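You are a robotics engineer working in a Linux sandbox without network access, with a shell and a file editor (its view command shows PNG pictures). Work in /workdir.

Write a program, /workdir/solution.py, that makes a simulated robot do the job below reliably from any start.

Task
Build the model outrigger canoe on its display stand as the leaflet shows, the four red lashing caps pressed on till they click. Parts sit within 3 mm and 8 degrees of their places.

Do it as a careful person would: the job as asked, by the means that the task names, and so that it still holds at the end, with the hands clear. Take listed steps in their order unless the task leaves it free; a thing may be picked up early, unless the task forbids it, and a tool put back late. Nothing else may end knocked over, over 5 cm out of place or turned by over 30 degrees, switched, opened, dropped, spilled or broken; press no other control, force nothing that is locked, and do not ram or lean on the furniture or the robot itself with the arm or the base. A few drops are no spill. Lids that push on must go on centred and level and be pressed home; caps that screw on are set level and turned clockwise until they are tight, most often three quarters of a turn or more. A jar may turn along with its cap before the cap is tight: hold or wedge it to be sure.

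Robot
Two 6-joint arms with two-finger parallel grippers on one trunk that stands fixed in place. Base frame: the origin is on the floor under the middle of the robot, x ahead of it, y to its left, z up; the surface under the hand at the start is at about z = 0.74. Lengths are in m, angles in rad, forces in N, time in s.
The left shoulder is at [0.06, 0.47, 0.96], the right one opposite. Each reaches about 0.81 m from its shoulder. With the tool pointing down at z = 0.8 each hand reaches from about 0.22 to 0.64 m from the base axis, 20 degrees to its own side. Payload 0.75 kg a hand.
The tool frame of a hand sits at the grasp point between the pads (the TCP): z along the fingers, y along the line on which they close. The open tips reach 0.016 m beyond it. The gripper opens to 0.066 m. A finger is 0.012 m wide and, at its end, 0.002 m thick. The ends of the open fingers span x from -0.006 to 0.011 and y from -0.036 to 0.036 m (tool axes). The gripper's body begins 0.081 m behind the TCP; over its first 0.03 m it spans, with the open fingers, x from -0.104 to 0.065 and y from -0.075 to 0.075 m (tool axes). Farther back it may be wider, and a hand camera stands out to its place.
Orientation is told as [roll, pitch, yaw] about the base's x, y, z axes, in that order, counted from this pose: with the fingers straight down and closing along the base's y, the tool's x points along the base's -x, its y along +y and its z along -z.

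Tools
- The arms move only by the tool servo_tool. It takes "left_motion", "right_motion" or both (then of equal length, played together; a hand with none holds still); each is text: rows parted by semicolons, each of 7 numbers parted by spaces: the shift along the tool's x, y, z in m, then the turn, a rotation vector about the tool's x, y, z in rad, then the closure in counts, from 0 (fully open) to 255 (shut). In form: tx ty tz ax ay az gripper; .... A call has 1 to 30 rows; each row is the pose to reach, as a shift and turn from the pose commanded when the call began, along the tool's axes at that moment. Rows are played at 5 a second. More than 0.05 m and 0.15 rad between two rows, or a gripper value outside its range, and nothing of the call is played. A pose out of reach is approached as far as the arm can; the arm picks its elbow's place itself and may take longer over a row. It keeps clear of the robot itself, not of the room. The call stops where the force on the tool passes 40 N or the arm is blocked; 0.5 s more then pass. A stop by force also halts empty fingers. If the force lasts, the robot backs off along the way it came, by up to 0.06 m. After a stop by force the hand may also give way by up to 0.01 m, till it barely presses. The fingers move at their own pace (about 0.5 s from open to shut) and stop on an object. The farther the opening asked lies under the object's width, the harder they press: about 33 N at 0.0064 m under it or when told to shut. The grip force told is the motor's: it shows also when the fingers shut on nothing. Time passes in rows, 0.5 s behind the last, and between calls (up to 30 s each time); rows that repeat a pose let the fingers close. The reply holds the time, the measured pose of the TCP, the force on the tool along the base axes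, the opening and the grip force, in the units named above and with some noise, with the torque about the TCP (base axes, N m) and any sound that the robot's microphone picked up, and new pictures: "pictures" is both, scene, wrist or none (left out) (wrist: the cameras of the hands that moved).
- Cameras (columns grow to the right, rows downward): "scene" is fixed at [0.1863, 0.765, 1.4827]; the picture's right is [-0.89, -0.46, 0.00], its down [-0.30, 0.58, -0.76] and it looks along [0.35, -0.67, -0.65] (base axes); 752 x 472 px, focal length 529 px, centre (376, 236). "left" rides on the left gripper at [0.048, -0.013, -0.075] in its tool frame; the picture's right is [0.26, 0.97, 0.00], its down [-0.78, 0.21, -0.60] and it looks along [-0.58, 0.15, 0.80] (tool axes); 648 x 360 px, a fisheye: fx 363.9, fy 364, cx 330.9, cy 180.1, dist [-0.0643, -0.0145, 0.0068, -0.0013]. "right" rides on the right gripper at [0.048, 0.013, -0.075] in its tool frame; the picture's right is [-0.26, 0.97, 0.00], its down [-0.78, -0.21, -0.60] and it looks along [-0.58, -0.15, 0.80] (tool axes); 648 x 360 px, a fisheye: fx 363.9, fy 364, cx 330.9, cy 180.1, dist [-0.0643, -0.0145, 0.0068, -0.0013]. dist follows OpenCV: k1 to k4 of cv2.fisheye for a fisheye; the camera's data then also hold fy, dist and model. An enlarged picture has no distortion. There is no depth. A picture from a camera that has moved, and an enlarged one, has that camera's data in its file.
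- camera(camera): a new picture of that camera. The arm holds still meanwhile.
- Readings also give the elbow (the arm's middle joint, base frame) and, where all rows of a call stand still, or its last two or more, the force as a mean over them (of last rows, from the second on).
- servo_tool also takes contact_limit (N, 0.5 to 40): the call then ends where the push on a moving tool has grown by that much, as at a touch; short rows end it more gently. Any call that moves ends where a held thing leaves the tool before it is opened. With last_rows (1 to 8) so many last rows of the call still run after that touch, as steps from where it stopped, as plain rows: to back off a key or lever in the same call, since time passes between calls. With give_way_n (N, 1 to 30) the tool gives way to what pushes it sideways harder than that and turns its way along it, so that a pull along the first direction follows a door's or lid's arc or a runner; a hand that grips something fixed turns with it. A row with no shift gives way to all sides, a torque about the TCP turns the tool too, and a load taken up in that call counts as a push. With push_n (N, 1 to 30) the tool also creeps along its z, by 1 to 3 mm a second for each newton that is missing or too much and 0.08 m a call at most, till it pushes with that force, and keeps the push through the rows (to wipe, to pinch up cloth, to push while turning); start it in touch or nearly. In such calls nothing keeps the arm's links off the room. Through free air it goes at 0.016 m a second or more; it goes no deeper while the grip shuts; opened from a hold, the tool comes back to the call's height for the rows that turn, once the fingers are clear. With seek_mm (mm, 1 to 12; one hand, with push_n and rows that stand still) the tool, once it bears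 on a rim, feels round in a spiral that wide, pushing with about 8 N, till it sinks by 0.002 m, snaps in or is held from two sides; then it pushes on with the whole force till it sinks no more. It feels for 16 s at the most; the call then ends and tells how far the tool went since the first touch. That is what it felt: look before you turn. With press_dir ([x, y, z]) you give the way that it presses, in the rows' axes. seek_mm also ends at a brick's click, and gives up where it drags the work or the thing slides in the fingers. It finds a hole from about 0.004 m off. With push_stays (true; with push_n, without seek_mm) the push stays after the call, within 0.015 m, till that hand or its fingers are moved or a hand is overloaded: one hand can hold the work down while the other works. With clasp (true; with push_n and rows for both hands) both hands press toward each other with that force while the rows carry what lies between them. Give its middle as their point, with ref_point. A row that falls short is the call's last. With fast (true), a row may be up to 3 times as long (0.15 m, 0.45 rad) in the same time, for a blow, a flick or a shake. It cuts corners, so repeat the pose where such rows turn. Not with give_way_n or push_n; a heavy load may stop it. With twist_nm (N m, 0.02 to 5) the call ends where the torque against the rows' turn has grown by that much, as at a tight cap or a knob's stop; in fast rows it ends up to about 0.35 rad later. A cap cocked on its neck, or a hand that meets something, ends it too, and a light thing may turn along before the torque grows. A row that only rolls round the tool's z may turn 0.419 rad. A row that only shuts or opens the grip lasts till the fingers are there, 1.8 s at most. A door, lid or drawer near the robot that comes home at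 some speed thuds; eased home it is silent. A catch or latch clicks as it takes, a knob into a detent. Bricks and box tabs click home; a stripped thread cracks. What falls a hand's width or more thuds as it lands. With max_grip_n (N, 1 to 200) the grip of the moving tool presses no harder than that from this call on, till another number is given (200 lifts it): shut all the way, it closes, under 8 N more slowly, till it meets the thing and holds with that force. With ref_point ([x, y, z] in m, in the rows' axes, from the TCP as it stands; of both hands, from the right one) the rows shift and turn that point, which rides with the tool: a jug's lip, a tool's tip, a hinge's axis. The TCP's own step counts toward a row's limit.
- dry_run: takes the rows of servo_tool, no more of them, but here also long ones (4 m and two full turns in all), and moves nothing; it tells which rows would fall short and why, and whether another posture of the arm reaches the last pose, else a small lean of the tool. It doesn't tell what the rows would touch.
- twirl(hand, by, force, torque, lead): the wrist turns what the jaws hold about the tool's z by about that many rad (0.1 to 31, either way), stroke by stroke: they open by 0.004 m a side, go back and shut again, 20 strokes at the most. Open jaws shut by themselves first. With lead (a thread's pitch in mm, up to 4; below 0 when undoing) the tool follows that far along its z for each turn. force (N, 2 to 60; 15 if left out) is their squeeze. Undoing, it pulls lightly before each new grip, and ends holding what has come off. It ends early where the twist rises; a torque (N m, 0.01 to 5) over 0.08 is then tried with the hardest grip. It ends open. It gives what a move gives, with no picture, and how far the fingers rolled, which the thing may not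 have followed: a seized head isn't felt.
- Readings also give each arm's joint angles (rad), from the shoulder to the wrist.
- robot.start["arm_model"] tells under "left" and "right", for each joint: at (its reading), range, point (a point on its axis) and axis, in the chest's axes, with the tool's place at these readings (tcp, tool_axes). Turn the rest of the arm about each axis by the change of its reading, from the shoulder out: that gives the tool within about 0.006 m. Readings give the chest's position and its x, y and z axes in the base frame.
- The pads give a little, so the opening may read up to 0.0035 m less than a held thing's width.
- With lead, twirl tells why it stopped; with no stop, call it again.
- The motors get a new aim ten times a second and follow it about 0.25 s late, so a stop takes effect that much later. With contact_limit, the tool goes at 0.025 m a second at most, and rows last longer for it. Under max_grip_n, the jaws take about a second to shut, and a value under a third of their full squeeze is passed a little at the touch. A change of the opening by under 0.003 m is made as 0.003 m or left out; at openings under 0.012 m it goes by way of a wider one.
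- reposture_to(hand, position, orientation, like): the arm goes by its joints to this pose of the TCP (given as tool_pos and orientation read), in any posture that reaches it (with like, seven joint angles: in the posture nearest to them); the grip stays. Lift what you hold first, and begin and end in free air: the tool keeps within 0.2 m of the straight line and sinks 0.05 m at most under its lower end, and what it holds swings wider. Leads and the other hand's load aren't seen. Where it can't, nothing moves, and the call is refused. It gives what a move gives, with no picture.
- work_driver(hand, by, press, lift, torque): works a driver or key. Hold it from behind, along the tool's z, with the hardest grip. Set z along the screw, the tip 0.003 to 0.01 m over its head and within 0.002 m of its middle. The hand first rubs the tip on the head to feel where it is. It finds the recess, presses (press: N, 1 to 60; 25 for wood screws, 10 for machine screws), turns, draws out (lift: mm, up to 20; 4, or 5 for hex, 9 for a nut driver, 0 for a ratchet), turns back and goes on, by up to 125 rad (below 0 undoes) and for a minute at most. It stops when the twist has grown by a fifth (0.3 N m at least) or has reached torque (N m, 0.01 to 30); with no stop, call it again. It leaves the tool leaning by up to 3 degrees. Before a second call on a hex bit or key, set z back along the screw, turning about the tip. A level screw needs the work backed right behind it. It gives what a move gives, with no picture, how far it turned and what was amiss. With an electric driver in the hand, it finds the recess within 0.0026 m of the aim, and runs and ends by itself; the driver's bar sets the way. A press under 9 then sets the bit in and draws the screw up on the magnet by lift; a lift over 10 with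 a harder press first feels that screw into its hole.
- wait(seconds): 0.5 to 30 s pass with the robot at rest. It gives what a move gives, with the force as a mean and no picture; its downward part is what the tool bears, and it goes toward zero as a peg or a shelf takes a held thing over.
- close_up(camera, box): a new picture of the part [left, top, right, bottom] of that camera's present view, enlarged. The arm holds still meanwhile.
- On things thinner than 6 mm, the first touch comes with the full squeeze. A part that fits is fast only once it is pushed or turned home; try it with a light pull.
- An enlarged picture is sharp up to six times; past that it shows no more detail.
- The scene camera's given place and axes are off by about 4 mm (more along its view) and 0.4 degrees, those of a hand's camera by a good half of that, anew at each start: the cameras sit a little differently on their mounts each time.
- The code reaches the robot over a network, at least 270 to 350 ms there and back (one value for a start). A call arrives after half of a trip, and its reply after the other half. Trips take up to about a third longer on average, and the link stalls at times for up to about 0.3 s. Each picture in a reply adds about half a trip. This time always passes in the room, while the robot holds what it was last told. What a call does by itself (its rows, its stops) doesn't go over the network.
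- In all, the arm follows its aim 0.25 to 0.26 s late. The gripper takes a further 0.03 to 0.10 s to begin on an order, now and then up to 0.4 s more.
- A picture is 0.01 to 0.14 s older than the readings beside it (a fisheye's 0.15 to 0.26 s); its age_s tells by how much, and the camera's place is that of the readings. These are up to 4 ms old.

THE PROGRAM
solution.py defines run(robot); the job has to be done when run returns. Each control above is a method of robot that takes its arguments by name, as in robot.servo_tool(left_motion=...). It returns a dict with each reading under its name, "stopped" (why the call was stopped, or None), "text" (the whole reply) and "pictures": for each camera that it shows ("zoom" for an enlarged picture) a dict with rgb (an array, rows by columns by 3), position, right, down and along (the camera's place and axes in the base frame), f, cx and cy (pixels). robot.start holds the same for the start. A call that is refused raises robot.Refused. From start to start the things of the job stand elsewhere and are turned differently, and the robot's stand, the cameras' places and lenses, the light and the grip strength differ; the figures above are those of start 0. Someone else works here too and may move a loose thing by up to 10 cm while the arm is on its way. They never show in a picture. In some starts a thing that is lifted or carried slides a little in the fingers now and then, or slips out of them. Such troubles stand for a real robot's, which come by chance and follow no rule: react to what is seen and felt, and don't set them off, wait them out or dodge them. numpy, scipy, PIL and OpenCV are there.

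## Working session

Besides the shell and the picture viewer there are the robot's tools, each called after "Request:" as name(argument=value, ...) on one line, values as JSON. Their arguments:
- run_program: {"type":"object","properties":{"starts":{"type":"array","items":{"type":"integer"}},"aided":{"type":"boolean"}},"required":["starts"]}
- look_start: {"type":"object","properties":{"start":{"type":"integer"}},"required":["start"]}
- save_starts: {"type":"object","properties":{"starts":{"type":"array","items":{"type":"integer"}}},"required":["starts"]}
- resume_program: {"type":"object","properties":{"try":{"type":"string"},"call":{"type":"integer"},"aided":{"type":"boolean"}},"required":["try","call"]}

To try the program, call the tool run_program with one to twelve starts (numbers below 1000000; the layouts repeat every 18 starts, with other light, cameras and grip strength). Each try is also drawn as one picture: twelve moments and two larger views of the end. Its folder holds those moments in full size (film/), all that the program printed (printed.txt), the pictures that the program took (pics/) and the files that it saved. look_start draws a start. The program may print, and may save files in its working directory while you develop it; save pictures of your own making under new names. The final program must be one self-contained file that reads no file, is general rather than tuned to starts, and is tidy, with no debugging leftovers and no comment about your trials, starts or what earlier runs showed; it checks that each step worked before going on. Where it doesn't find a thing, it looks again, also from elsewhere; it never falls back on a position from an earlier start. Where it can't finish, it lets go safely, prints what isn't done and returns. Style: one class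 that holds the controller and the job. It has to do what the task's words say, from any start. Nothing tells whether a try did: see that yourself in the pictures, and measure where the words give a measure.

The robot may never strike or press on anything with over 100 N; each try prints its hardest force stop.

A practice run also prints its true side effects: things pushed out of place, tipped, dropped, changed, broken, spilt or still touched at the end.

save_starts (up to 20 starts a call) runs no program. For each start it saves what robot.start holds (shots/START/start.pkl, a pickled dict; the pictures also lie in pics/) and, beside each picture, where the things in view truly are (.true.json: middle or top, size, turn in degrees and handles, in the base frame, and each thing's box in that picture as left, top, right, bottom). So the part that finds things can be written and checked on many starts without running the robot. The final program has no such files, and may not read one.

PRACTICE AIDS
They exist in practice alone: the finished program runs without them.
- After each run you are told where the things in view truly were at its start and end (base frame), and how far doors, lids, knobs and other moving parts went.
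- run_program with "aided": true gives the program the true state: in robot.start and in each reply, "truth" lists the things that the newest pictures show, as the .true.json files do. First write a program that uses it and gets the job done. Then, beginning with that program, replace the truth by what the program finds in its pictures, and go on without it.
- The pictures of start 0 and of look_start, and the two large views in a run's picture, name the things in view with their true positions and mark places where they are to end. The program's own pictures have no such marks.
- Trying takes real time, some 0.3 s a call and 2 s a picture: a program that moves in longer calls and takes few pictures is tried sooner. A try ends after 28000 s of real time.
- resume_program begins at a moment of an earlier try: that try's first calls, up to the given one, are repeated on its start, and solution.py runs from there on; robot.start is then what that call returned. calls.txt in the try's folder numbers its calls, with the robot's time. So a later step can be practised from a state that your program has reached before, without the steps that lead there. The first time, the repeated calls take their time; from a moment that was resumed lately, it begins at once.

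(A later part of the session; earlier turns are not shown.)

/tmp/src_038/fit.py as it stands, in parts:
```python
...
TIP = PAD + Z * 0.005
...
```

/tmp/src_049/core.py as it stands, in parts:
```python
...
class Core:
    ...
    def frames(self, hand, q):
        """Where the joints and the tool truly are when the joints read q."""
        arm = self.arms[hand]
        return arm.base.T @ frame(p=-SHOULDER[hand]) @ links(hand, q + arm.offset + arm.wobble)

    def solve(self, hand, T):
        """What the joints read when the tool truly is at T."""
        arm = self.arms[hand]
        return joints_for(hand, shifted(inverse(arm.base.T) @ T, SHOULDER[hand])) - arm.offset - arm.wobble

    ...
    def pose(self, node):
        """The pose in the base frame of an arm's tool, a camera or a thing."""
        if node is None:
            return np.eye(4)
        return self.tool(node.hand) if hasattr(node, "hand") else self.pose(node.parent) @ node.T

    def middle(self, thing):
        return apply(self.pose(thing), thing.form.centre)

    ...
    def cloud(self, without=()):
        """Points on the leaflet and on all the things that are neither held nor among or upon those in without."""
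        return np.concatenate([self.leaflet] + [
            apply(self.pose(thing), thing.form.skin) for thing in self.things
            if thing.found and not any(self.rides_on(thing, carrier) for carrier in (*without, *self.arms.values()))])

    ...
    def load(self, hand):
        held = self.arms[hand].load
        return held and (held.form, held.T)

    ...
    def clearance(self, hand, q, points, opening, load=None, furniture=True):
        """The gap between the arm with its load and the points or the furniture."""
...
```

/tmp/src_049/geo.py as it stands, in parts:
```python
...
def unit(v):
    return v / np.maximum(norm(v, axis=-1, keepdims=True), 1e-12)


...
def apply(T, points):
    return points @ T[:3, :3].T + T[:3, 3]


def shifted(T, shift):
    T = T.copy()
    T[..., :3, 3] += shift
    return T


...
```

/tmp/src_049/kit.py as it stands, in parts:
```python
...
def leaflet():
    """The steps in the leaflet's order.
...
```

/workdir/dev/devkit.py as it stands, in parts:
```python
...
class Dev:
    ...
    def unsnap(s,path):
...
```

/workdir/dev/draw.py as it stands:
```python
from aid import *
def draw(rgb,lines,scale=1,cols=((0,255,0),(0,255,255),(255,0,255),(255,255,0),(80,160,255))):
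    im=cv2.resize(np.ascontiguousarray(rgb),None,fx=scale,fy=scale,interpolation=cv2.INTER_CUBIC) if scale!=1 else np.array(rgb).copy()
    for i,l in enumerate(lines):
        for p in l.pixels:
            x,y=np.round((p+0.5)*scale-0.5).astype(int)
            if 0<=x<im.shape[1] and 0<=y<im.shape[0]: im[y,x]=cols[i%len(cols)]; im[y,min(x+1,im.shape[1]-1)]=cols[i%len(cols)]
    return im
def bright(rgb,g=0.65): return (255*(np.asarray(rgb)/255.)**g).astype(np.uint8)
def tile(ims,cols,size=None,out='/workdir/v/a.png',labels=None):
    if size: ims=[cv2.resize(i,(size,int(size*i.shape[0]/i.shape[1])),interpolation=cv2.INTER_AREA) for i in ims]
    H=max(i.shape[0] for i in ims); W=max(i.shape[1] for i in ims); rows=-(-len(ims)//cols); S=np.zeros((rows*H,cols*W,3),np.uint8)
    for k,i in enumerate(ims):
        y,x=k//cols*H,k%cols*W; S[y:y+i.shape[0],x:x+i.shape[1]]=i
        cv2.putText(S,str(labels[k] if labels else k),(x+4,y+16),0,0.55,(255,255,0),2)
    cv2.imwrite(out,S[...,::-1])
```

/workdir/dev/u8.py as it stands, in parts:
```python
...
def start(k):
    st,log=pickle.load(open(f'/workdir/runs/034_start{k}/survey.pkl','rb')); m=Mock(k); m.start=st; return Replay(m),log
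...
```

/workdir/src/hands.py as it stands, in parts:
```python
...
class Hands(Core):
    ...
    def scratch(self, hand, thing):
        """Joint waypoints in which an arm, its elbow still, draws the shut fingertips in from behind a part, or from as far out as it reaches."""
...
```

```bash
cd /workdir; grep -n "SETBACK\|!!\|-----\|rake" runs/050_start74/log.txt | cut -c1-170 | head -60; ls runs/050_start74 | head -40; cat dev/devkit.py
```

```text
68:[85 145s] ----- 1 float
83:[118 192s] ----- 2 hull
93:   !! 139 servo_tool {'stopped in row 5 (right hand)': 'the force on the tool passed its limit at 40 N (the readings are from after the stop); the commanded pose is no
94:[139 239s] SETBACK Setback('the right hand was stopped: stopped in row 5 (right hand): the force on the tool passed its limit at 40 N (the readings are from after the 
120:[193 347s] ----- 3 seat
141:[233 416s] ----- 4 seat
161:[277 496s] ----- 5 seat
165:[281 506s] SETBACK Setback('the seat is not where it was')
170:[289 530s] SETBACK Setback('no way to take the seat')
171:[289 530s] SETBACK Setback('no way to take the seat')
172:[289 530s] SETBACK Setback('no way to take the seat')
173:[289 530s] SETBACK Setback('no way to take the seat')
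174:[289 530s] SETBACK Setback('no way to take the seat')
175:[289 530s] SETBACK Setback('no way to take the seat')
176:[289 530s] SETBACK Setback('no way to take the seat')
177:[289 530s] ----- 6 boom
193:[321 584s] ----- 7 boom
213:[367 676s] ----- 8 cap
225:[392 717s] ----- 9 cap
244:   !! 440 servo_tool {'heard': 'snap'}
250:   !! 445 servo_tool {'heard': 'snap'}
253:[452 820s] ----- 10 cap
266:[481 876s] ----- 11 cap
283:   !! 528 servo_tool {'heard': 'snap'}
290:   !! 534 servo_tool {'heard': 'snap'}
294:[542 977s] ----- 12 platform
308:[570 1021s] ----- 13 tiki
325:[607 1102s] ----- 14 drum
361:[698 1304s] ----- 15 prow
389:[770 1449s] ----- 16 stern
413:[827 1561s] ----- 17 paddle
430:[863 1624s] ----- 18 paddle
452:[919 1698s] ----- 19 large_sail
477:[974 1795s] ----- 20 small_sail
534:[1094 2017s] ----- 5 seat
535:[1094 2017s] SETBACK Setback('no way to take the seat')
536:[1094 2017s] SETBACK Setback('no way to take the seat')
537:[1094 2017s] SETBACK Setback('no way to take the seat')
538:[1094 2017s] SETBACK Setback('no way to take the seat')
539:[1094 2017s] SETBACK Setback('no way to take the seat')
540:[1094 2017s] SETBACK Setback('no way to take the seat')
541:[1094 2017s] SETBACK Setback('no way to take the seat')
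542:[1094 2017s] SETBACK Setback('no way to take the seat')
567:[1131 2080s] ----- 5 seat
568:[1131 2080s] SETBACK Setback('no way to take the seat')
569:[1131 2080s] SETBACK Setback('no way to take the seat')
570:[1131 2080s] SETBACK Setback('no way to take the seat')
571:[1131 2080s] SETBACK Setback('no way to take the seat')
572:[1131 2080s] SETBACK Setback('no way to take the seat')
573:[1131 2080s] SETBACK Setback('no way to take the seat')
574:[1131 2080s] SETBACK Setback('no way to take the seat')
575:[1131 2080s] SETBACK Setback('no way to take the seat')
calls.txt
film
film.png
layout.pkl
log.txt
moves.pkl
o
pics
printed.txt
snap_step0_85.pkl
snap_step10_481.pkl
snap_step11_542.pkl
snap_step12_570.pkl
snap_step13_607.pkl
snap_step14_698.pkl
snap_step15_770.pkl
snap_step16_827.pkl
snap_step17_863.pkl
snap_step18_919.pkl
snap_step19_974.pkl
snap_step1_118.pkl
snap_step20_1057.pkl
snap_step2_193.pkl
snap_step3_233.pkl
snap_step4_277.pkl
snap_step5_1094.pkl
snap_step5_1131.pkl
snap_step5_289.pkl
snap_step6_321.pkl
snap_step7_367.pkl
snap_step8_392.pkl
snap_step9_452.pkl
solution.py
"""development wrappers: logging, overlays, snapshots"""
from draw import *
import os,copy
class Dev:
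    tag=''; keep=False
    def begin(s): s.views=[]; s.t0=time.time(); os.makedirs('o',exist_ok=True)
    def say(s,*a): print('[%d %.0fs]'%(s.robot.n,s.reading['t']),*a,file=open('log.txt','a'))
    def align(s,view,things,*a,**k):
        sc=super().align(view,things,*a,**k); n=s.robot.n
        im=draw(bright(view.rgb),s.outlines(view,things,700)); cv2.putText(im,'%d %s %s'%(n,view.camera.name,' '.join('%s%.2f'%((t.kind or 'f')[:3],x) for t,x in zip(things,sc))),(5,im.shape[0]-8),0,0.7,(255,255,0),2)
        cv2.imwrite('o/%04d.jpg'%n,im[...,::-1],[1,88])
        if s.keep:
            arm=view.camera.parent
            pickle.dump(dict(pic=s.robot.last['pictures']['zoom'],Tc=s.pose(view.camera),cam=view.camera.name,mount=view.camera.T,w={h:s.opening(h) for h in HANDS},tools={h:s.tool(h) for h in HANDS},q={h:s.joints(h) for h in HANDS},
                things=[(t.kind,s.pose(t),getattr(t.parent,'hand',None)) for t in s.things if t.found],tag=s.tag),open('o/%04d.pkl'%n,'wb'))
        return sc
    def send(s,hand,aims,**k):
        q0=s.joints(hand); a0=joints_for(hand,s.aim(hand))
        try: super().send(hand,aims,**k)
        finally: pickle.dump(dict(n=s.robot.n,hand=hand,q0=q0,a0=a0,aims=[joints_for(hand,a) for a in aims[-3:]],count=len(aims),q=s.joints(hand),F=s.reading[hand+'_contact_force'],T=s.reading[hand+'_ft_torque']),open('moves.pkl','ab'))
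    def snap(s,name):
        d={k:v for k,v in vars(s).items() if k not in('robot','views')}; d['reading']={k:v for k,v in s.reading.items() if k!='pictures'}
        forms={id(v.form):k for k,v in KINDS.items()}
        class P(pickle.Pickler):
            def persistent_id(p,o): return forms.get(id(o))
        P(open('snap_%s_%d.pkl'%(name,s.robot.n),'wb')).dump(d)
    def unsnap(s,path):
        class U(pickle.Unpickler):
            def persistent_load(p,k): return KINDS[k].form
        vars(s).update(U(open(path,'rb')).load()); s.robot.n=int(path.split('_')[-1][:-4]); s.begin()
        if not hasattr(s,'leaflet'):
            f=pickle.load(open('/workdir/dev/feet.pkl','rb'))[int(path.split('_start')[1].split('/')[0])%18]; s.leaflet=f[f[:,1]<0.2]
        vars(s).setdefault('drags',0)
        for t in s.things: vars(t).setdefault('propped',False); vars(t).setdefault('sought',0)
        for t in s.steps: vars(t).setdefault('attempts',0); vars(t).setdefault('failures',[]); vars(t).setdefault('suspect',False)
def sheet(run,ids,cols=4,size=480,out='/workdir/v/a.png'):
    import glob
    d=glob.glob('/workdir/runs/%s*'%run)[0]; fs=sorted(glob.glob(d+'/o/*.jpg'))
    fs=[f for f in fs if (ids[0]<=int(f[-8:-4])<=ids[1] if isinstance(ids,tuple) else int(f[-8:-4]) in ids)]
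    tile([cv2.imread(f)[...,::-1] for f in fs],cols,size,out,['']*len(fs))
def resume(cls,robot,run,name):
    import glob
    b=cls.__new__(cls); b.robot=Tap(robot); b.unsnap(glob.glob('/workdir/runs/%s*/snap_%s_*.pkl'%(run,name))[-1]); return b
if __name__=='__main__': sheet(sys.argv[1],eval(sys.argv[2]),*map(int,sys.argv[3:]))
```

```bash
cd /workdir; cat src/core.py
```

```text
from kit import *

# The shares of an outline that a picture has to bear out.
POOR, FAIR, GOOD = 0.38, 0.5, 0.62
# Near its force limit the robot may drop both arms' aims between two calls.
OVERLOAD = 34
WORK_AREA = np.array([[0.21, -0.66], [0.76, 0.66]])
# The series of the tangent, which makes the fisheye's formula fit a pinhole camera.
PINHOLE = (1 / 3, 2 / 15, 17 / 315, 62 / 2835)
CELLS = np.array([(x, y, TABLE + 0.008) for x in np.arange(0.27, 0.73, 0.025) for y in np.arange(-0.575, 0.58, 0.025)])


class Setback(Exception):
    """A step did not go as planned."""


class Core:
    def __init__(self, robot):
        self.robot, self.reading = robot, robot.start
        self.covariance, self.things, self.arms, self.nodes = np.zeros((0, 0)), [], {}, []
        self.random, self.steps, self.clicks, self.drags = np.random.default_rng(0), leaflet(), 0, 0
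        for hand in HANDS:
            arm = self.arms[hand] = Record(
                hand=hand, base=self.node(None, frame(p=SHOULDER[hand]), spread([5, 5, 2], 0.006)),
                offset=np.zeros(6), offset_at=self.reserve(np.diag([0.02, 0.012, 0.015, 0.05, 0.04, 0.03]) ** 2),
                wobble=np.zeros(6), wobble_at=self.reserve(np.diag(WOBBLE) ** 2),
                aim=None, closure=0, lag=LAG.copy(), seen_from=self.joints(hand), load=None, grasp=None, held_at=0)
            mount = inverse(self.read_tool(hand)) @ camera_frame(robot.start["pictures"][hand])
            arm.camera = self.camera(hand, arm, mount, spread([1.8, 1.8, 2.8], 0.004))
        self.scene = self.camera("scene", None, camera_frame(robot.start["pictures"]["scene"]), spread([4, 4, 6], 0.007))
        for name in KIT:
            self.add(name)
        self.searched, self.area, self.leaflet = np.zeros(len(CELLS)), WORK_AREA.copy(), np.zeros((0, 3))

    def call(self, control, **arguments):
        """Works one of the robot's controls, and counts the caps that are heard to click on or pop off meanwhile."""
        try:
            reply = getattr(self.robot, control)(**arguments)
        except self.robot.Refused as refusal:
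            raise Setback("%s was refused: %s" % (control, refusal))
        sounds = str(reply.get("heard"))
        self.clicks += sounds.count("snap") - sounds.count("pop")
        return reply

    # -------------------------------------------------------------- where things are
    # One Kalman filter holds the errors of the arms and cameras and the pose of every thing.

    def reserve(self, covariance):
        first = len(self.covariance)
        self.covariance = np.pad(self.covariance, (0, 6))
        self.covariance[first:, first:] = covariance
        return slice(first, first + 6)

    def node(self, parent, T, covariance, **fields):
        self.nodes.append(Record(parent=parent, T=T, at=self.reserve(covariance), **fields))
        return self.nodes[-1]

    def camera(self, name, parent, T, covariance):
        picture = self.robot.start["pictures"][name]
        return self.node(parent, T, covariance, name=name, colours=[], table=None, size=np.array(np.shape(picture["rgb"])[1::-1]),
                         focal=np.array([picture["f"], picture.get("fy") or picture["f"]]), centre=np.array([picture["cx"], picture["cy"]]),
                         dist=picture["dist"] if picture.get("model") == "fisheye" else PINHOLE)

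    def add(self, name):
        self.things.append(self.node(None, np.eye(4), np.zeros((6, 6)), kind=name, form=KINDS[name].form,
                                     found=False, fallen=False, propped=False, blocked=False, lingers=False, glimpse=None, seen_at=None, sought=0, step=None))
        return self.things[-1]

    def the(self, name):
        return next(thing for thing in self.things if thing.kind == name)

    def read_tool(self, hand):
        R = Rotation.from_euler("xyz", self.reading[hand + "_orientation"]).as_matrix() @ DOWN
        return frame(R, self.reading[hand + "_tool_pos"])

    def joints(self, hand):
        return joints_for(hand, self.read_tool(hand))

    def frames(self, hand, q):
        """Where the joints and the tool truly are when the joints read q."""
        arm = self.arms[hand]
        return arm.base.T @ frame(p=-SHOULDER[hand]) @ links(hand, q + arm.offset + arm.wobble)

    def solve(self, hand, T):
        """What the joints read when the tool truly is at T."""
        arm = self.arms[hand]
        return joints_for(hand, shifted(inverse(arm.base.T) @ T, SHOULDER[hand])) - arm.offset - arm.wobble

    def tool(self, hand):
        return self.frames(hand, self.joints(hand))[-1]

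    def opening(self, hand):
        return self.reading[hand + "_grip_width"]

    def pose(self, node):
        """The pose in the base frame of an arm's tool, a camera or a thing."""
        if node is None:
            return np.eye(4)
        return self.tool(node.hand) if hasattr(node, "hand") else self.pose(node.parent) @ node.T

    def middle(self, thing):
        return apply(self.pose(thing), thing.form.centre)

    def sensitivity(self, node):
        """The node's twist, in its own frame, per change of the filter's state."""
        J = np.zeros((6, len(self.covariance)))
        if hasattr(node, "hand"):
            J[:, node.offset_at] = J[:, node.wobble_at] = jacobian(node.hand, self.joints(node.hand) + node.offset)
            J[:, node.base.at] = adjoint(inverse(self.pose(node)) @ node.base.T)
        elif node is not None:
            J = adjoint(inverse(node.T)) @ self.sensitivity(node.parent)
            if node.at:
                J[:, node.at] += np.eye(6)
        return J

    def nudge(self, change):
        for arm in self.arms.values():
            arm.offset, arm.wobble = arm.offset + change[arm.offset_at], arm.wobble + change[arm.wobble_at]
        for node in self.nodes:
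            node.T = node.T @ twist(change[node.at])

    def remember(self):
        keys = "T", "parent", "found", "offset", "wobble"
        return [(node, {key: vars(node)[key] for key in keys if key in vars(node)}) for node in (*self.nodes, *self.arms.values())], self.covariance.copy()

    def restore(self, memory):
        for node, values in memory[0]:
            vars(node).update(values)
        self.covariance = memory[1].copy()

    def loosen(self, thing, shift, turn, about=None):
        """Adds doubt about a thing's pose: in mm and rad along the base axes, or the axes of the frame about."""
        A = adjoint(inverse(self.pose(thing)) @ (frame(p=self.middle(thing)) if about is None else about))
        self.covariance[thing.at, thing.at] += A @ spread(shift, turn) @ A.T

    def put(self, thing, parent, T):
        """Sets a thing's pose on its parent, forgetting what was known of it."""
        thing.parent, thing.T, thing.found = parent, T, True
        self.covariance[thing.at] = self.covariance[:, thing.at] = 0

    def attach(self, thing, parent):
        """Lets a thing ride on another parent from now on."""
        T = inverse(self.pose(parent)) @ self.pose(thing)
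        F = np.eye(len(self.covariance))
        F[thing.at] = self.sensitivity(thing) - adjoint(inverse(T)) @ self.sensitivity(parent)
        thing.parent, thing.T, self.covariance = parent, T, F @ self.covariance @ F.T

    def assume(self, thing, W, shift, turn, host=None, about=None):
        """Takes it that a thing is at W, within these mm and rad along the base axes, or the axes of the frame about."""
        T, about = self.pose(thing), frame(p=self.middle(thing)) if about is None else about
        back = inverse(about)
        J = adjoint(back @ T) @ self.sensitivity(thing) - adjoint(back @ self.pose(host)) @ self.sensitivity(host)
        miss, K = untwist(back @ W @ inverse(T) @ about), self.covariance @ J.T
        weights = np.linalg.inv(J @ K + spread(shift, turn))
        self.nudge(K @ weights @ miss)
        self.covariance = self.covariance - K @ weights @ K.T

    def age(self, arm):
        """The part of the joints' errors that depends on the posture changes as the arm moves."""
        q = self.joints(arm.hand)
        keep, arm.seen_from = math.exp(-0.01 - norm(q - arm.seen_from) / 1.5), q
        arm.wobble = arm.wobble * keep
        self.covariance[arm.wobble_at] *= keep
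        self.covariance[:, arm.wobble_at] *= keep
        self.covariance[arm.wobble_at, arm.wobble_at] += np.diag(WOBBLE) ** 2 * (1 - keep**2)

    # -------------------------------------------------------------- seeing

    @staticmethod
    def pixels(camera, points):
        """Where a camera's plain picture shows these points of its own frame."""
        off = np.minimum(np.arccos(unit(points)[:, 2]), 1.1)
        return unit(points[:, :2]) * (off * np.polyval([*camera.dist[::-1], 1], off**2))[:, None] * camera.focal + camera.centre

    def photograph(self, camera, points, margin=0.008):
        """An enlarged picture around these points."""
        for arm in self.arms.values():
            self.age(arm)
        local = apply(inverse(self.pose(camera)), np.atleast_2d(points))
        pixels = self.pixels(camera, local)
        middle = np.clip((pixels.min(0) + pixels.max(0)) / 2, 12, camera.size - 12)
        half = np.clip(np.abs(pixels - middle).max() + margin * camera.focal.max() / norm(local, axis=1).min(), 36, 250)
        middle[0] = np.clip(middle[0], half, camera.size[0] - half)
        halves = np.minimum(half, np.minimum(middle, camera.size - middle))
        reply = self.call("close_up", camera=camera.name, box=[int(round(x)) for x in (*(middle - halves), *(middle + halves))])
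        view = make_view(reply["pictures"]["zoom"])
        view.camera, view.table = camera, camera.table
        return view

    def fingers(self, arm):
        """The two fingers, as things that ride on the arm."""
        return [Record(kind=None, form=form, parent=arm, T=frame(p=Y * side * self.opening(arm.hand) / 2), at=None) for side, form in FINGERS.items()]

    def bodies(self, eye):
        """All that can stand in the way of a camera: the thing, its shape, its pose and a margin."""
        found = [(thing, thing.form, self.pose(thing), 0.0) for thing in self.things if thing.found and getattr(thing.parent, "found", True)]
        for hand, arm in self.arms.items():
            frames = self.frames(hand, self.joints(hand))
            found += [("finger", finger.form, frames[-1] @ finger.T, 0.8 * MM) for finger in self.fingers(arm)]
            if eye is not arm.camera:
                found += [("arm", BODY[hand], frames[-1], 0.0), *[("arm", form, frames[i], 0.0) for i, form in LIMBS.items()]]
        return found

    def covers(self, view):
        """The bodies in the view, with their poses in the camera's frame."""
        back = inverse(self.pose(view.camera))
        corner = math.atan(norm(np.maximum(np.abs(view.centre), np.abs(view.size - view.centre))) / view.f)
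        found = [(thing, form, back @ T, grow) for thing, form, T, grow in self.bodies(view.camera)]
        return [item for item, p in zip(found, [apply(T, form.centre) for _, form, T, _ in found])
                if norm(p) < item[1].radius or math.acos(p[2] / norm(p)) < corner + math.asin(item[1].radius / norm(p))]

    def expose(self, view, ignored=()):
        """Readies a view for a search: its free pixels are those that no known body but the ignored ones fills."""
        view.back = inverse(self.pose(view.camera))
        view.free = open_pixels(view, [(form, T, grow) for thing, form, T, grow in self.covers(view) if not any(thing is t for t in ignored)])
        return view

    def outlines(self, view, things, count=300):
        back, covers = inverse(self.pose(view.camera)), self.covers(view)
        lines = []
        for thing in things:
            T = back @ self.pose(thing)
            way = unit(apply(T, thing.form.centre))
            near = [(form, W, grow) for _, form, W, grow in covers if not (form is thing.form and np.allclose(W, T))
                    and norm(np.cross(apply(W, form.centre), way)) < form.radius + 1.5 * thing.form.radius]
            lines.append(outline(view, thing.form, T, near, count))
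            lines[-1].T = T
        return lines

    def seen_sensitivity(self, view, things, lines):
        camera = self.sensitivity(view.camera)
        return np.vstack([adjoint(line.T) @ self.sensitivity(thing) - camera for thing, line in zip(things, lines)])

    def align(self, view, things):
        """Lays the things' outlines on the view's edges and updates the filter.

        Gives the share of each thing's outline that is matched, or NaN for one that is out of sight.
        """
        total, size = np.zeros(len(self.covariance)), 6 * len(things)
        blocks = [slice(i, i + 6) for i in range(0, size, 6)]
        for share in (1, 0.08):
            lines = self.outlines(view, things, 150)
            if sum(len(line.points) for line in lines) < 15:
                return np.full(len(things), np.nan)
            J = self.seen_sensitivity(view, things, lines)
            S = J @ self.covariance @ J.T
            motion = np.concatenate([pixel_motion(view, line.points) @ np.eye(size)[block] for line, block in zip(lines, blocks)])
            change = hunt(view, *[np.concatenate([vars(line)[key] for line in lines]) for key in ("pixels", "normals")], motion, S * share)
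            if not change.any():
                break
            step = self.covariance @ J.T @ np.linalg.solve(S + 1e-12 * np.eye(size), change)
            self.nudge(step)
            total += step
        for reach, width in ((9, 4), (5, 2.2), (4, 1.4)):
            lines = self.outlines(view, things)
            J = self.seen_sensitivity(view, things, lines)
            S, change, found = J @ self.covariance @ J.T, np.zeros(size), []
            for thing, line, block in zip(things, lines, blocks):
                A = adjoint(line.T @ frame(p=thing.form.centre))
                doubt = 0.12 if thing.kind else 0.3
                depth = np.r_[apply(line.T, thing.form.centre), 0, 0, 0] * doubt * MM / thing.form.radius
                S[block, block] += A @ spread(doubt, doubt * MM / thing.form.levers) @ A.T + np.outer(depth, depth)
                if len(line.points) > 9:
                    rows = np.einsum("ni,nij->nj", line.normals, pixel_motion(view, line.points))
                    found.append((block, rows, emphasis(line.normals), crossings(view, line.pixels, line.normals, reach), 0.25 * MM * view.f / line.points[:, 2]))
            for _ in range(3):
                information, pull, scores = np.zeros((size, size)), np.zeros(size), np.full(len(things), np.nan)
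                for block, rows, shares, (offsets, strengths), blur in found:
                    offset, trust = nearest_crossing(offsets, strengths, rows @ change[block], np.hypot(width, 0.7 * blur)[:, None])
                    weighted = rows.T * trust / (4 + 4 * blur**2)
                    information[block, block], pull[block] = weighted @ rows, weighted @ offset
                    scores[block.start // 6] = trust @ shares
                gain = np.linalg.inv(np.eye(size) + information @ S)
                weights = gain @ (pull + information @ J @ total)
                change = S @ weights - J @ total
            step = self.covariance @ J.T @ weights - total
            self.nudge(step)
            total += step
        K = self.covariance @ J.T
        self.covariance = self.covariance - K @ gain @ information @ K.T
        self.covariance = (self.covariance + self.covariance.T) / 2
        return scores

    def match(self, view, things):
        """Aligns the things, leaving out those that the view does not bear out; if that is all, the arm may be farther off than thought."""
        memory, scores, kept, arm = self.remember(), np.full(len(things), np.nan), np.arange(len(things)), view.camera.parent
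        while len(kept):
            scores[kept] = self.align(view, [things[i] for i in kept])
            if not (scores[kept] < POOR).any():
                break
            self.restore(memory)
            kept = kept[scores[kept] >= POOR]
        if arm and (scores < FAIR).any() and not (scores > FAIR).any():
            first = self.remember()
            self.restore(memory)
            self.covariance[arm.wobble_at, arm.wobble_at] += np.diag(3 * WOBBLE) ** 2
            again = self.align(view, things)
            if (again > GOOD).any() and not (again < POOR).any():
                return again
            self.restore(first)
        return scores

    # -------------------------------------------------------------- keeping clear

    def rides_on(self, thing, carrier):
        return thing is carrier or getattr(thing, "parent", None) is not None and self.rides_on(thing.parent, carrier)

    def cloud(self, without=()):
        """Points on the leaflet and on all the things that are neither held nor among or upon those in without."""
        return np.concatenate([self.leaflet] + [
            apply(self.pose(thing), thing.form.skin) for thing in self.things
            if thing.found and not any(self.rides_on(thing, carrier) for carrier in (*without, *self.arms.values()))])

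    def arm_cloud(self, hand, q, opening, load=None):
        """Points on an arm and on its load (a shape and its pose in the hand)."""
        frames = self.frames(hand, q)
        return np.concatenate([apply(frames[-1], gripper_points(hand, opening)), apply(frames[2], LIMBS[2].skin[::12]),
                               *([apply(frames[-1] @ load[1], load[0].skin)] if load else [])])

    def load(self, hand):
        held = self.arms[hand].load
        return held and (held.form, held.T)

    def slots(self, name):
        """The poses that a part may have in its rack."""
        rack, apart, height, lean = SLOTS[name]
        return [self.pose(self.the(rack)) @ placed(x, 0, height) @ turn @ frame(rotation(Y * lean))
                for x in (-apart, apart) for turn in KINDS[rack].turns[:2 // len(KINDS[name].turns)] if self.the(rack).found]

    def unknown(self):
        """Where missing things may stand: where they last were, in their racks, or anywhere as long as the rack is missing too."""
        clouds = []
        for thing in self.things:
            if not thing.found and thing.lingers:
                clouds.append(apply(self.pose(thing), thing.form.skin))
            if not thing.found and not thing.fallen and not thing.step and thing.kind in SLOTS:
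                clouds += [apply(W, thing.form.skin) for W in self.slots(thing.kind)] or [CELLS + Z * thing.form.corners[:, 2].max()] * (not self.steps[0].done)
        return clouds

    def obstacles(self, hand):
        other = OTHER[hand]
        return np.concatenate([self.cloud(), *self.unknown(), self.arm_cloud(other, self.joints(other), self.opening(other), self.load(other))])

    def clearance(self, hand, q, points, opening, load=None, furniture=True):
        """The gap between the arm with its load and the points or the furniture."""
        frames = self.frames(hand, q)
        tool = frames[-1]
        local = (points - tool[:3, 3]) @ tool[:3, :3]
        gap = gripper_gap(hand, local, opening)
        if furniture:
            gap = min(gap, tip_height(tool, opening) + 6 * MM - TABLE, headroom(tool, BODY[hand].corners) - 4 * MM)
        elbow, way = frames[2][:3, 3], frames[2][:3, 2]
        high = points[points[:, 2] > min(frames[4][2, 3], elbow[2]) - 0.08] - elbow
        if len(high):
            gap = min(gap, norm(high - np.clip(high @ way, 0, FOREARM)[:, None] * way, axis=1).min() - 0.038)
        if load:
            form, T = load
            local = apply(inverse(T), local)
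            local = local[((local > form.corners.min(0) - 0.03) & (local < form.corners.max(0) + 0.03)).all(1)]
            if len(local):
                gap = min(gap, (form.hull[:, :3] @ local.T + form.hull[:, 3:]).max(0).min())
            if furniture:
                gap = min(gap, headroom(tool @ T, form.corners))
        return gap

    def route(self, hand, goal, opening, brushing):
        """Joint waypoints from where the arm is to the goal, clear of everything or at worst brushing past."""
        start, points, load = self.joints(hand), self.obstacles(hand), self.load(hand)
        ends = [(q, self.clearance(hand, q, points, opening, load)) for q in (start, goal)]
        sweep, known = load[0].radius if load else 0, {}

        def length(a, b):
            return norm((a - b) * [0.6, 0.6, 0.45, 0.25 + sweep, 0.25 + sweep, 0.12 + sweep])

        def free(a, b, margin):
            key = a.tobytes(), b.tobytes(), margin
            if key not in known:
                path = [a, *legs(a, b)]
                samples = np.concatenate([np.linspace(p, q, int(length(p, q) / 0.015) + 2) for p, q in zip(path, path[1:])])
                known[key] = all(
                    self.clearance(hand, q, points, opening, load) > min(margin, *[gap - 1.5 * MM + 0.1 * length(q, end) for end, gap in ends])
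                    for q in self.random.permutation(samples))
            return known[key]

        def exits(q):
            T = self.frames(hand, q)[-1]
            inward = unit((SHOULDER[hand] - T[:3, 3]) * [1, 1, 0])
            ways = [Z * 0.04, -T[:3, 2] * 0.06, Z * 0.1, -T[:3, 2] * 0.13, Z * 0.1 + inward * 0.04, Z * 0.2 + inward * 0.1]
            return [q] + [p for p in (self.solve(hand, shifted(T, way)) for way in ways) if leeway(p) > min(0, leeway(q)) - 0.03]

        scatter = self.random.normal(size=(40, 6)) * [0.3, 0.35, 0.3, 0.2, 0.3, 0.3] * np.linspace(0.4, 1.4, 40)[:, None]
        middles = [[]] + [[q] for q in (start + goal) / 2 + scatter - [0, 0.3, 0, 0, 0, 0] if leeway(q) > 0]
        paths = [[start, a, *middle, b, goal] for a, b, middle in itertools.product(exits(start), exits(goal), middles)]
        paths.sort(key=lambda path: sum(map(length, path, path[1:])) + 0.1 * len(path))
        for margin in (20 * MM, 8 * MM, 3 * MM, -2 * MM)[:3 + brushing]:
            for path in paths:
                if all(free(a, b, margin) for a, b in zip([path[0], path[-2], *path[1:-2]], [path[1], path[-1], *path[2:-1]])):
                    return [b for a, b in zip(path, path[1:]) if b is not a]
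        self.note("ROUTE", start, goal, [gap for _, gap in ends], len(exits(start)), len(exits(goal)))
        raise Setback("no free way for the %s hand" % hand)

    # -------------------------------------------------------------- moving

    def lag(self, arm, q, way):
        """How far the joints stay off their aims after turning this way; a joint that is to rest gets the middle."""
        lag = arm.lag * self.lag_scale(q)
        return lag.mean(0) + (lag[1] - lag[0]) / 2 * np.clip(way / 1.2e-3, -1, 1)

    @staticmethod
    def lag_scale(q):
        scale = np.ones((2, 6))
        scale[0, 1] = max(0.3, (UPPER_ARM[0] * math.cos(q[1]) + UPPER_ARM[2] * math.sin(q[1]) + FOREARM * math.sin(q[1] + q[2])) / 0.5)
        return scale

    def aim(self, hand):
        """The pose that the arm has last been told; at the start and after a stop it is told anew to stay where it is."""
        arm, q = self.arms[hand], self.joints(hand)
        if arm.aim is None:
            arm.aim, aim = self.read_tool(hand), tool_at(hand, q - self.lag(arm, q, 0 * q))
            with contextlib.suppress(Setback):
                self.reading = self.call("reposture_to", hand=hand, position=aim[:3, 3].tolist(), like=self.reading[hand + "_joint angles"],
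                                         orientation=Rotation.from_matrix(aim[:3, :3] @ DOWN).as_euler("xyz").tolist())
                arm.aim = self.read_tool(hand) if self.reading["stopped"] else aim
        return arm.aim

    def send(self, hand, aims, **options):
        """Plays these aims for the tool, one a row; a stop is a setback."""
        arm, rows = self.arms[hand], []
        for aim in aims:
            last = rows[-1] if rows else self.aim(hand)
            count = int(max(norm(aim[:3, 3] - last[:3, 3]) / 0.048, angle(aim, last) / 0.145)) + 1
            rows += [between(last, aim, i / count) for i in range(1, count + 1)]
        for first in range(0, len(rows), 30):
            back, part = inverse(arm.aim), rows[first:first + 30]
            text = "; ".join(" ".join("%.6f" % x for x in untwist(back @ row)) + " %d" % arm.closure for row in part)
            self.reading = self.call("servo_tool", **{hand + "_motion": text}, **options)
            arm.aim = part[-1]
            if self.reading["stopped"] or any("out of reach" in key for key in self.reading):
                arm.aim = self.arms[OTHER[hand]].aim = None
                raise Setback("the %s hand was stopped: %s" % (hand, self.reading["stopped"] or "out of reach"))
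        if norm(self.reading[hand + "_contact_force"]) > OVERLOAD:
            arm.aim = self.arms[OTHER[hand]].aim = None

    def play(self, hand, path, speed=0.2, learn=True, **options):
        """Runs the arm through joint waypoints, aiming ahead of each joint by its lag."""
        arm, start, aims = self.arms[hand], self.joints(hand), []
        path = [q for a, b in zip([start, *path], path) for q in legs(a, b)]
        for a, b in zip([start, *path], path):
            way, stretched = b - a, min(a[2], b[2]) < STRETCHED
            count = int(norm(way * [0.6, 0.5, 0.4, 0.2, 0.2, 0.2]) / (0.2 * speed)) + 1
            way[1:3] += stretched * 0.9e-3 * np.sign(way[1] + way[2])
            aims += [q - self.lag(arm, q, way) for q in np.linspace(a, b, count + 1)[0 if stretched or count > 1 and not aims else 1:]]
        aims = np.clip(aims, JOINT_RANGE[0] - 0.06, JOINT_RANGE[1] + 0.025)
        self.send(hand, [tool_at(hand, q) for q in aims], **options)
        if learn and norm((self.tool(hand) - self.frames(hand, path[-1])[-1])[:3, 3]) > 0.014:
            self.note("ASTRAY", hand, (self.tool(hand) - self.frames(hand, path[-1])[-1])[:3, 3])
            arm.aim = None
        elif learn and len(path) == 1:
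            way = path[-1] - start
            self.learn(arm, aims[-1], way * ((np.abs(way) > 5e-3) & (np.abs(way) < 0.15)), 0.15)

    def learn(self, arm, aim, way, gain):
        """Updates the lag of the joints that have just turned toward their aims."""
        q = self.joints(arm.hand)
        behind = (q - aim) / self.lag_scale(q)
        for joint in np.nonzero(way)[0]:
            at = int(way[joint] > 0), joint
            arm.lag[at] += gain * np.clip(behind[at] - arm.lag[at], -0.009, 0.009)
        arm.lag = np.clip(arm.lag, LAG - np.ptp(LAG, axis=0) / 2 - 0.004, LAG + np.ptp(LAG, axis=0) / 2 + 0.004)

    def inch(self, hand, way, gain=0.3):
        """Turns some joints a little, and leaves all aims where friction holds the joints best."""
        arm, q = self.arms[hand], self.joints(hand)
        aim = q + way - self.lag(arm, q, np.sign(way))
        self.send(hand, [tool_at(hand, p) for p in (aim, aim, q + way - self.lag(arm, q, 0 * way))])
        self.learn(arm, aim, way, gain)

    def slide(self, hand, T, speed=0.06, **options):
        """Moves the tool to T on a straight line."""
        start = self.tool(hand)
        count = int(max(norm(T[:3, 3] - start[:3, 3]) / 0.035, angle(T, start) / 0.2)) + 1
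        self.play(hand, [self.solve(hand, between(start, T, i / count)) for i in range(1, count + 1)], speed, **options)

    def grip(self, hand, opening, **options):
        arm = self.arms[hand]
        arm.closure = int(np.interp(opening, *CLOSURES))
        self.send(hand, [self.aim(hand)] * 2, **options)
```

```bash
cd /workdir; cat src/geo.py; cat dev/exp6.py; cat dev/t20.py
```

```text
import contextlib
import itertools
import math
from types import SimpleNamespace as Record

import cv2
import numpy as np
from scipy import ndimage
from scipy.spatial import ConvexHull, cKDTree
from scipy.spatial.transform import Rotation

# ------------------------------------------------------------------ geometry

MM = 1e-3
X, Y, Z = np.eye(3)
DOWN = np.diag([-1.0, 1.0, -1.0])
TABLE = 0.74
norm = np.linalg.norm


def unit(v):
    return v / np.maximum(norm(v, axis=-1, keepdims=True), 1e-12)


def rotation(vector):
    return cv2.Rodrigues(np.asarray(vector, float))[0]


def swing(a, b):
    """The least rotation that turns the direction a into b."""
    axis = np.cross(a, b)
    return rotation(unit(axis if norm(axis) > 1e-9 else np.cross(a, X if abs(a[0]) < 0.9 else Y)) * math.atan2(norm(axis), a @ b))


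def frame(R=np.eye(3), p=(0, 0, 0)):
    T = np.eye(4)
    T[:3, :3], T[:3, 3] = R, p
    return T


def placed(x=0, y=0, z=0, yaw=0):
    """A frame at a place given in mm, turned about the vertical."""
    return frame(rotation(Z * yaw), np.array([x, y, z]) * MM)


def inverse(T):
    return frame(T[:3, :3].T, -T[:3, :3].T @ T[:3, 3])


def apply(T, points):
    return points @ T[:3, :3].T + T[:3, 3]


def shifted(T, shift):
    T = T.copy()
    T[..., :3, 3] += shift
    return T


def twist(d):
    """The frame for six numbers: a shift and a rotation vector."""
    return frame(rotation(d[3:]), d[:3])


def untwist(T):
    return np.concatenate([T[:3, 3], Rotation.from_matrix(T[:3, :3]).as_rotvec()])


def adjoint(T):
    """Carries a twist from the frame T into its parent frame."""
    (x, y, z), A = T[:3, 3], np.zeros((6, 6))
    A[:3, :3] = A[3:, 3:] = T[:3, :3]
    A[:3, 3:] = np.array([[0, -z, y], [z, 0, -x], [-y, x, 0]]) @ T[:3, :3]
    return A


def between(A, B, share):
    d = untwist(inverse(A) @ B)
    return A @ twist(d * share)


def angle(A, B):
    """The angle by which the frames A and B are turned against each other."""
    return math.acos(min(1, max(-1, ((A[:3, :3] * B[:3, :3]).sum() - 1) / 2)))


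def heading(T):
    return math.atan2(T[1, 0], T[0, 0])


def spread(shift, turn):
    """The covariance of a twist from its standard deviations (mm, rad)."""
    return np.diag(np.r_[np.broadcast_to(shift, 3) * MM, np.broadcast_to(turn, 3)] ** 2)


# ------------------------------------------------------------------ the arms

HANDS = ("left", "right")
OTHER = {"left": "right", "right": "left"}
SIDE = {"left": 1, "right": -1}
SHOULDER = {hand: np.array([0.06, 0.47 * SIDE[hand], 0.96]) for hand in HANDS}
UPPER_ARM, FOREARM, HAND = np.array([0.06, 0, 0.3]), 0.3, 0.2
JOINT_RANGE = np.array([[-2.0, -1.7, 0.47, -2.9, 0.22, -2.98], [2.0, 1.19, 3.0, 2.9, 2.16, 2.98]])
# With the elbow bent less than this, the joints' friction can read as a collision.
STRETCHED = 0.92


def links(hand, q):
    """The frames of the six joints, and last that of the tool."""
    s = -SIDE[hand]
    steps = ((Z * s, SHOULDER[hand]), (Y, 0 * Z), (Y, UPPER_ARM), (Z * s, Z * FOREARM), (Y, 0 * Z), (Z * s, 0 * Z))
    frames = [np.eye(4)]
    for (axis, offset), turn in zip(steps, q):
        frames.append(frames[-1] @ frame(rotation(axis * turn), offset))
    return np.array(frames[1:] + [frames[-1] @ frame(p=Z * HAND)])


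def tool_at(hand, q):
    return links(hand, q)[-1]


def jacobian(hand, q):
    """The tool's twist, in its own frame, per turn of each joint."""
    *joints, tool = links(hand, q)
    back, s = inverse(tool), -SIDE[hand]
    return np.array([adjoint(back @ T)[:, k] * sign for T, k, sign in zip(joints, (5, 4, 4, 5, 4, 5), (s, 1, 1, s, 1, s))]).T


def joints_for(hand, T):
    """The joint angles, elbow up, that put the tool at T (one pose or many) or stretch the arm toward it."""
    x, y, z = np.moveaxis(T[..., :3, 3] - T[..., :3, 2] * HAND - SHOULDER[hand], -1, 0)
    upper, out, s = norm(UPPER_ARM), np.hypot(x, y), -SIDE[hand]
    far = np.minimum(np.hypot(out, z) + 1e-9, upper + FOREARM - 1e-6)
    yaw, slope = np.arctan2(y, x), np.arctan2(out, z)
    lift = slope - np.arccos(np.minimum((upper**2 + far**2 - FOREARM**2) / (2 * upper * far), 1)) - math.atan2(UPPER_ARM[0], UPPER_ARM[2])
    pitch = slope + np.arccos(np.maximum((FOREARM**2 + far**2 - upper**2) / (2 * FOREARM * far), -1))
    rx, ry, rz = np.moveaxis(T[..., :3, :3], (-2, -1), (0, 1))
    rx, ry = np.cos(yaw) * rx + np.sin(yaw) * ry, np.cos(yaw) * ry - np.sin(yaw) * rx
    rx, rz = np.cos(pitch) * rx - np.sin(pitch) * rz, np.sin(pitch) * rx + np.cos(pitch) * rz
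    bend = np.arccos(np.clip(rz[2], -1, 1))
    return np.stack([s * yaw, lift, pitch - lift, s * np.arctan2(ry[2], rx[2]), bend, s * np.arctan2(rz[1], -rz[0])], -1)


def leeway(q):
    """How far the nearest joint is from the end of its usable range."""
    return np.minimum(q - JOINT_RANGE[0], JOINT_RANGE[1] - q).min(-1)


def legs(a, b):
    """The waypoints of a move from a to b in which a stretched arm's shoulder and elbow never turn against each other."""
    way, path = b - a, []
    if min(a[2], b[2]) > STRETCHED or way[1] * way[2] > -1e-6:
        return [b]
    ends = np.linspace(a, b, int(abs(way[1]) / 0.08) + 2)
    for p, q in zip(ends, ends[1:]):
        upper_corner = np.where((np.arange(6) == 1) == (way[1] < 0), q, p)
        path += [upper_corner, q] if min(p[2], q[2]) < STRETCHED else [q]
    return path
from devkit import *
from job import *
import traceback
class Exp(Dev,Job):
    def note(b,*a): b.say(*a)
    def overview(b,*a):
        v=super().overview(*a); cv2.imwrite('o/w%04d.jpg'%b.robot.n,bright(v.rgb)[...,::-1],[1,88]); return v
    def survey(b):
        super().survey(); pickle.dump([(t.kind,b.pose(t),t.found) for t in b.things],open('layout.pkl','wb')); b.say('MISSING',[t.kind for t in b.things if not t.found])
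def run(robot):
    if robot.start['t']<1: b=Exp(Tap(robot)); b.begin(); go=b.build
    else: b=resume(Exp,robot,*open('/workdir/dev/resume.txt').read().split()); go=b.carry_on
    try: go()
    except Exception as e: b.say(traceback.format_exc()); print('FAILED',repr(e))
    try: b.finish()
    except Exception as e: b.say(traceback.format_exc())
"""offline: the whole job with perfect sight and no physics"""
import os; os.chdir('/tmp')
from mock import *
from top import *
from job import *
import traceback
STOP=os.environ.get('STOP')
class Dry(Job):
    verbose=False
    def note(b,*a):
        if not isinstance(a[0],str): return
        if a[0]=='rake': b.way=a[3]; b.out.append('rake %s %s %s %s %.3f'%(a[1],a[2],a[3].round(3),a[4].round(3),a[5]))
        if b.verbose: print(*a,flush=True)
        elif a[0] in('SETBACK','park','ROUTE') or str(a[0]).startswith('plan') and a[-1]: b.out.append(' '.join(map(str,a if not str(a[0]).startswith('plan') else (b.now,a[0][5:],a[-1]))))
        if a[0]=='-----': b.now=a[2]
    def snap(b,n): b.last=[(t.kind,b.pose(t)) for t in b.things if t.found] if n in('step2','step0') else b.last
    def look(b,camera,things,*a,**k): return np.full(len(things),0.8)
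    def face(b,*a): return True
    def regain(b,t,c): return np.full(len(c),0.8)
    def find_again(b,t):
        if t.seen_at is None: raise Setback('found no '+t.kind)
        t.T=shifted(t.T,b.way/2); t.found=True
    def present(b,step,hand,v):
        if step.kind==STOP: raise KeyboardInterrupt
        if v>1: b.out.append('blind '+step.kind)
        super().present(step,hand,v)
    def search(b,*a,**k): pass
    def size_up(b,t,h):
        r=super().size_up(t,h); ray=b.pose(t)[:3,:3].T@unit(b.middle(t)-b.pose(b.arms[h].camera)[:3,3]); b.out.append('size %s %s %s'%(t.kind,r,np.abs(ray).round(1))); return r
    def lean_on(b,h,q,f,a=0): b.clicks+=f==12
    def grip(b,hand,o,**k):
        super().grip(hand,o,**k)
    def pick(b,th,hand,g,a=0): b.robot.width[hand]=g.width; a and b.out.append("askew %s %.1f"%(th.kind,a)); super().pick(th,hand,g,a)
    def open_and_leave(b,hand): b.robot.width[hand]=0; super().open_and_leave(hand)
    def lag(b,arm,q,way): return 0*q
    def survey(b):
        L=found(b.k); b.searched=np.zeros(len(CELLS))
        for t in b.things:
            n=t.kind; i=next((i for i,(m,W) in enumerate(L) if m==n),None)
            if i is not None: b.put(t,None,L.pop(i)[1])
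        b.leaflet=pickle.load(open('/workdir/dev/feet.pkl','rb'))[b.k]; b.leaflet=b.leaflet[b.leaflet[:,1]<0.2]; b.table=(b.cloud()[:,0].min(),0.68,-0.52,0.52); b.front=max(b.table[0]+0.06,0.385)
        for t in b.things:
            if not t.found and t.kind in('cap','seat'):
                s,c=b.free_spots(t,b.cloud()); ok=(s[:,1,3]<-0.22)&(s[:,2,2]>0.99); b.put(t,None,s[ok][0])
        for h in HANDS: b.slide(h,frame(DOWN,REST*[1,SIDE[h],1]))
class M(Mock):
    def servo_tool(s,**kw):
        r=super().servo_tool(**kw)
        for h in HANDS: r[h+'_grip_width']=s.r[h+'_grip_width']=max(s.r[h+'_grip_width'],s.width[h])
        return r
ims=[]
for k in map(int,sys.argv[1].split(',')):
    m=M(k); m.width=dict.fromkeys(HANDS,0); b=Dry(m); b.k=k%18; b.random=np.random.default_rng(k//18); b.out=[]; b.verbose=len(sys.argv)>2; t0=time.time()
    try: b.build()
    except (Setback,KeyboardInterrupt) as e: pass
    except Exception: traceback.print_exc()
    W=b.pose(b.the('stand')); print(k,'%.0fs'%(time.time()-t0),'sim %.0f'%m.r['t'],(W[:2,3]*1e3).round(),round(np.degrees(heading(W))),'undone',sum(not s.done for s in b.steps),'|'.join(dict.fromkeys(b.out)).replace('handover','H').replace('relay','R'),flush=True); pickle.dump((b.last,[(t.kind,b.pose(t)) for t in b.things if t.found]),open('/tmp/dry%d.pkl'%k,'wb'))
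```

```bash
cd /workdir; sed -n 1,127p src/forms.py | grep -n "def seat_shape" -A8; grep -n "def seat_shape" -A8 src/shapes.py; grep -n "def finger_shape" -A8 src/shapes.py; cat dev/mock.py | head -60; python - <<'E'
import pickle
s=pickle.load(open('shots/0/start.pkl','rb'))
for j in s['arm_model']['right']['joints'] if 'joints' in s['arm_model']['right'] else []: print(j)
E
```

```text
38:def seat_shape():
39-    half, length, key, step, top = 7.0, 26.0, 14.1, 9.2, 21.5
40-    return shape(box(-half, half, -length, length, step, top, "pale"), box(-half, half, -key, key, 0, step, "pale"))
41-
42-
43-def boom_shape():
44-    half, length, edge, top, hole = 7.1, 74.9, 8.8, 9.5, 3.3
45-    return shape(box(-half, half, -length, length, 0, edge, "orange"), peg(0, 2.8, top, 19, "pale"), *[mark(circle(0, y, top, hole)) for y in (-58, 58)])
46-
139:def finger_shape(side):
140-    rings = [(-1.5, 8.7, 0.0, 1.5, 16), (-22.0, 23.5, 5.5, 20.0, -40), (-31, 31, 7, 27, -62)]
141-    return shape(loft([oblong(x0, x1, side * y0, side * y1, z) for x0, x1, y0, y1, z in rings]), cuts=[(-99, 99, -99, 99, -99, -12)])
from aid import *
from PIL import Image
class Mock:
    """kinematics only"""
    class Refused(Exception): pass
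    def __init__(s,k):
        s.start=pickle.load(open(f'/workdir/shots/{k%18}/start.pkl','rb')); s.r={k:v for k,v in s.start.items() if k!='pictures'}; s.r['stopped']=None
        s.aim={h:frame(DOWN,s.start[h+'_tool_pos']) for h in HANDS}
    def set(s,h,T):
        s.aim[h]=T; s.r[h+'_tool_pos']=T[:3,3].tolist(); s.r[h+'_orientation']=Rotation.from_matrix(T[:3,:3]@DOWN).as_euler('xyz').tolist(); return dict(s.r)
    def reposture_to(s,hand,position,orientation,like=None): return s.set(hand,frame(Rotation.from_euler('xyz',orientation).as_matrix()@DOWN,position))
    def servo_tool(s,**kw):
        for h in HANDS:
            if h+'_motion' in kw:
                rows=np.array([[float(x) for x in r.split()] for r in kw[h+'_motion'].split(';')]); assert len(rows)<=30; P=[np.eye(4)]+[twist(r[:6]) for r in rows]
                for a,b in zip(P,P[1:]): assert norm((a-b)[:3,3])<=0.05 and angle(a,b)<=0.15
                s.r[h+'_grip_width']=float(np.interp(rows[-1,6],CLOSURES[1][::-1],CLOSURES[0][::-1])); s.r['t']+=0.2*len(rows)+0.8; s.set(h,s.aim[h]@P[-1])
        return dict(s.r)
    def close_up(s,camera,box):
        assert 0<=box[0]<box[2]<=(752 if camera=='scene' else 648) and 0<=box[1]<box[3]<=(472 if camera=='scene' else 360),box
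        return dict(pictures=dict(zoom=dict(rgb=np.zeros((648,648,3),np.uint8),f=500,cx=324,cy=324)))
```

```bash
cd /workdir; cat > dev/t27.py <<'E'
"""offline: rake options from a snapshot"""
import os; os.chdir('/tmp')
from devkit import *
from job import *
class E(Dev,Job):
    def note(b,*a): print(*a)
    def begin(b): pass
b=E.__new__(E); b.robot=Record(n=0); b.unsnap('/workdir/runs/050_start74/snap_step5_289.pkl')
seat=[t for t in b.things if t.kind=='seat' and t.parent is None][0]
W=b.pose(seat); print(W.round(3)); skin=apply(W,seat.form.skin)
out=unit((W[:3,3]-SHOULDER['right'])*[1,1,0]); r=(skin-SHOULDER['right'])@out; print('radial',r.min(),r.max(),'z',skin[:,2].min(),skin[:,2].max(),'axis',W[:3,1]@out)
for q in b.scratch('right',seat):
    T=b.frames('right',q)[-1]; print(q.round(2),((apply(T,TIP)-SHOULDER['right'])@out).round(3),apply(T,TIP).round(3),b.clearance('right',b.solve('right',shifted(T,Z*.014)),b.cloud([seat]),0))
for t in b.things:
    if t.found and norm(b.middle(t)-W[:3,3])<0.25: print(t.kind,b.middle(t).round(3))
print(b.leaflet.min(0),b.leaflet.max(0))
E
export OMP_NUM_THREADS=1 OPENBLAS_NUM_THREADS=1; export PYTHONPATH=$PYTHONPATH:/workdir/dev; python dev/t27.py
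```

```text
[[-0.855  0.518 -0.014  0.733]
 [-0.518 -0.855 -0.005 -0.112]
 [-0.014  0.003  1.     0.74 ]
 [ 0.     0.     0.     1.   ]]
radial 0.7536799362456447 0.7704832264550414 z 0.7398327802802019 0.7616011616749468 axis 0.05584352712018621
[0.49 1.34 0.5  0.02 0.48 0.02] 0.754 [ 0.726 -0.116  0.742] 0.017981156455868508
[0.49 1.32 0.5  0.02 0.58 0.01] 0.743 [ 0.716 -0.121  0.742] 0.017990629940435876
[0.49 1.3  0.5  0.03 0.68 0.01] 0.731 [ 0.705 -0.127  0.741] 0.017989749718539616
[0.49 1.29 0.5  0.03 0.78 0.01] 0.718 [ 0.694 -0.133  0.741] 0.017989118174901342
[0.49 1.27 0.5  0.03 0.87 0.01] 0.704 [ 0.681 -0.14   0.741] 0.01799406693791683
[0.49 1.26 0.5  0.03 0.96 0.01] 0.689 [ 0.668 -0.147  0.74 ] 0.01799901083653499
boom [ 0.584 -0.219  0.75 ]
boom [ 0.568 -0.265  0.75 ]
seat [ 0.733 -0.112  0.751]
cap [ 0.685 -0.284  0.748]
cap [ 0.513 -0.15   0.748]
[ 0.788 -0.388  0.745] [0.96  0.084 0.995]
```

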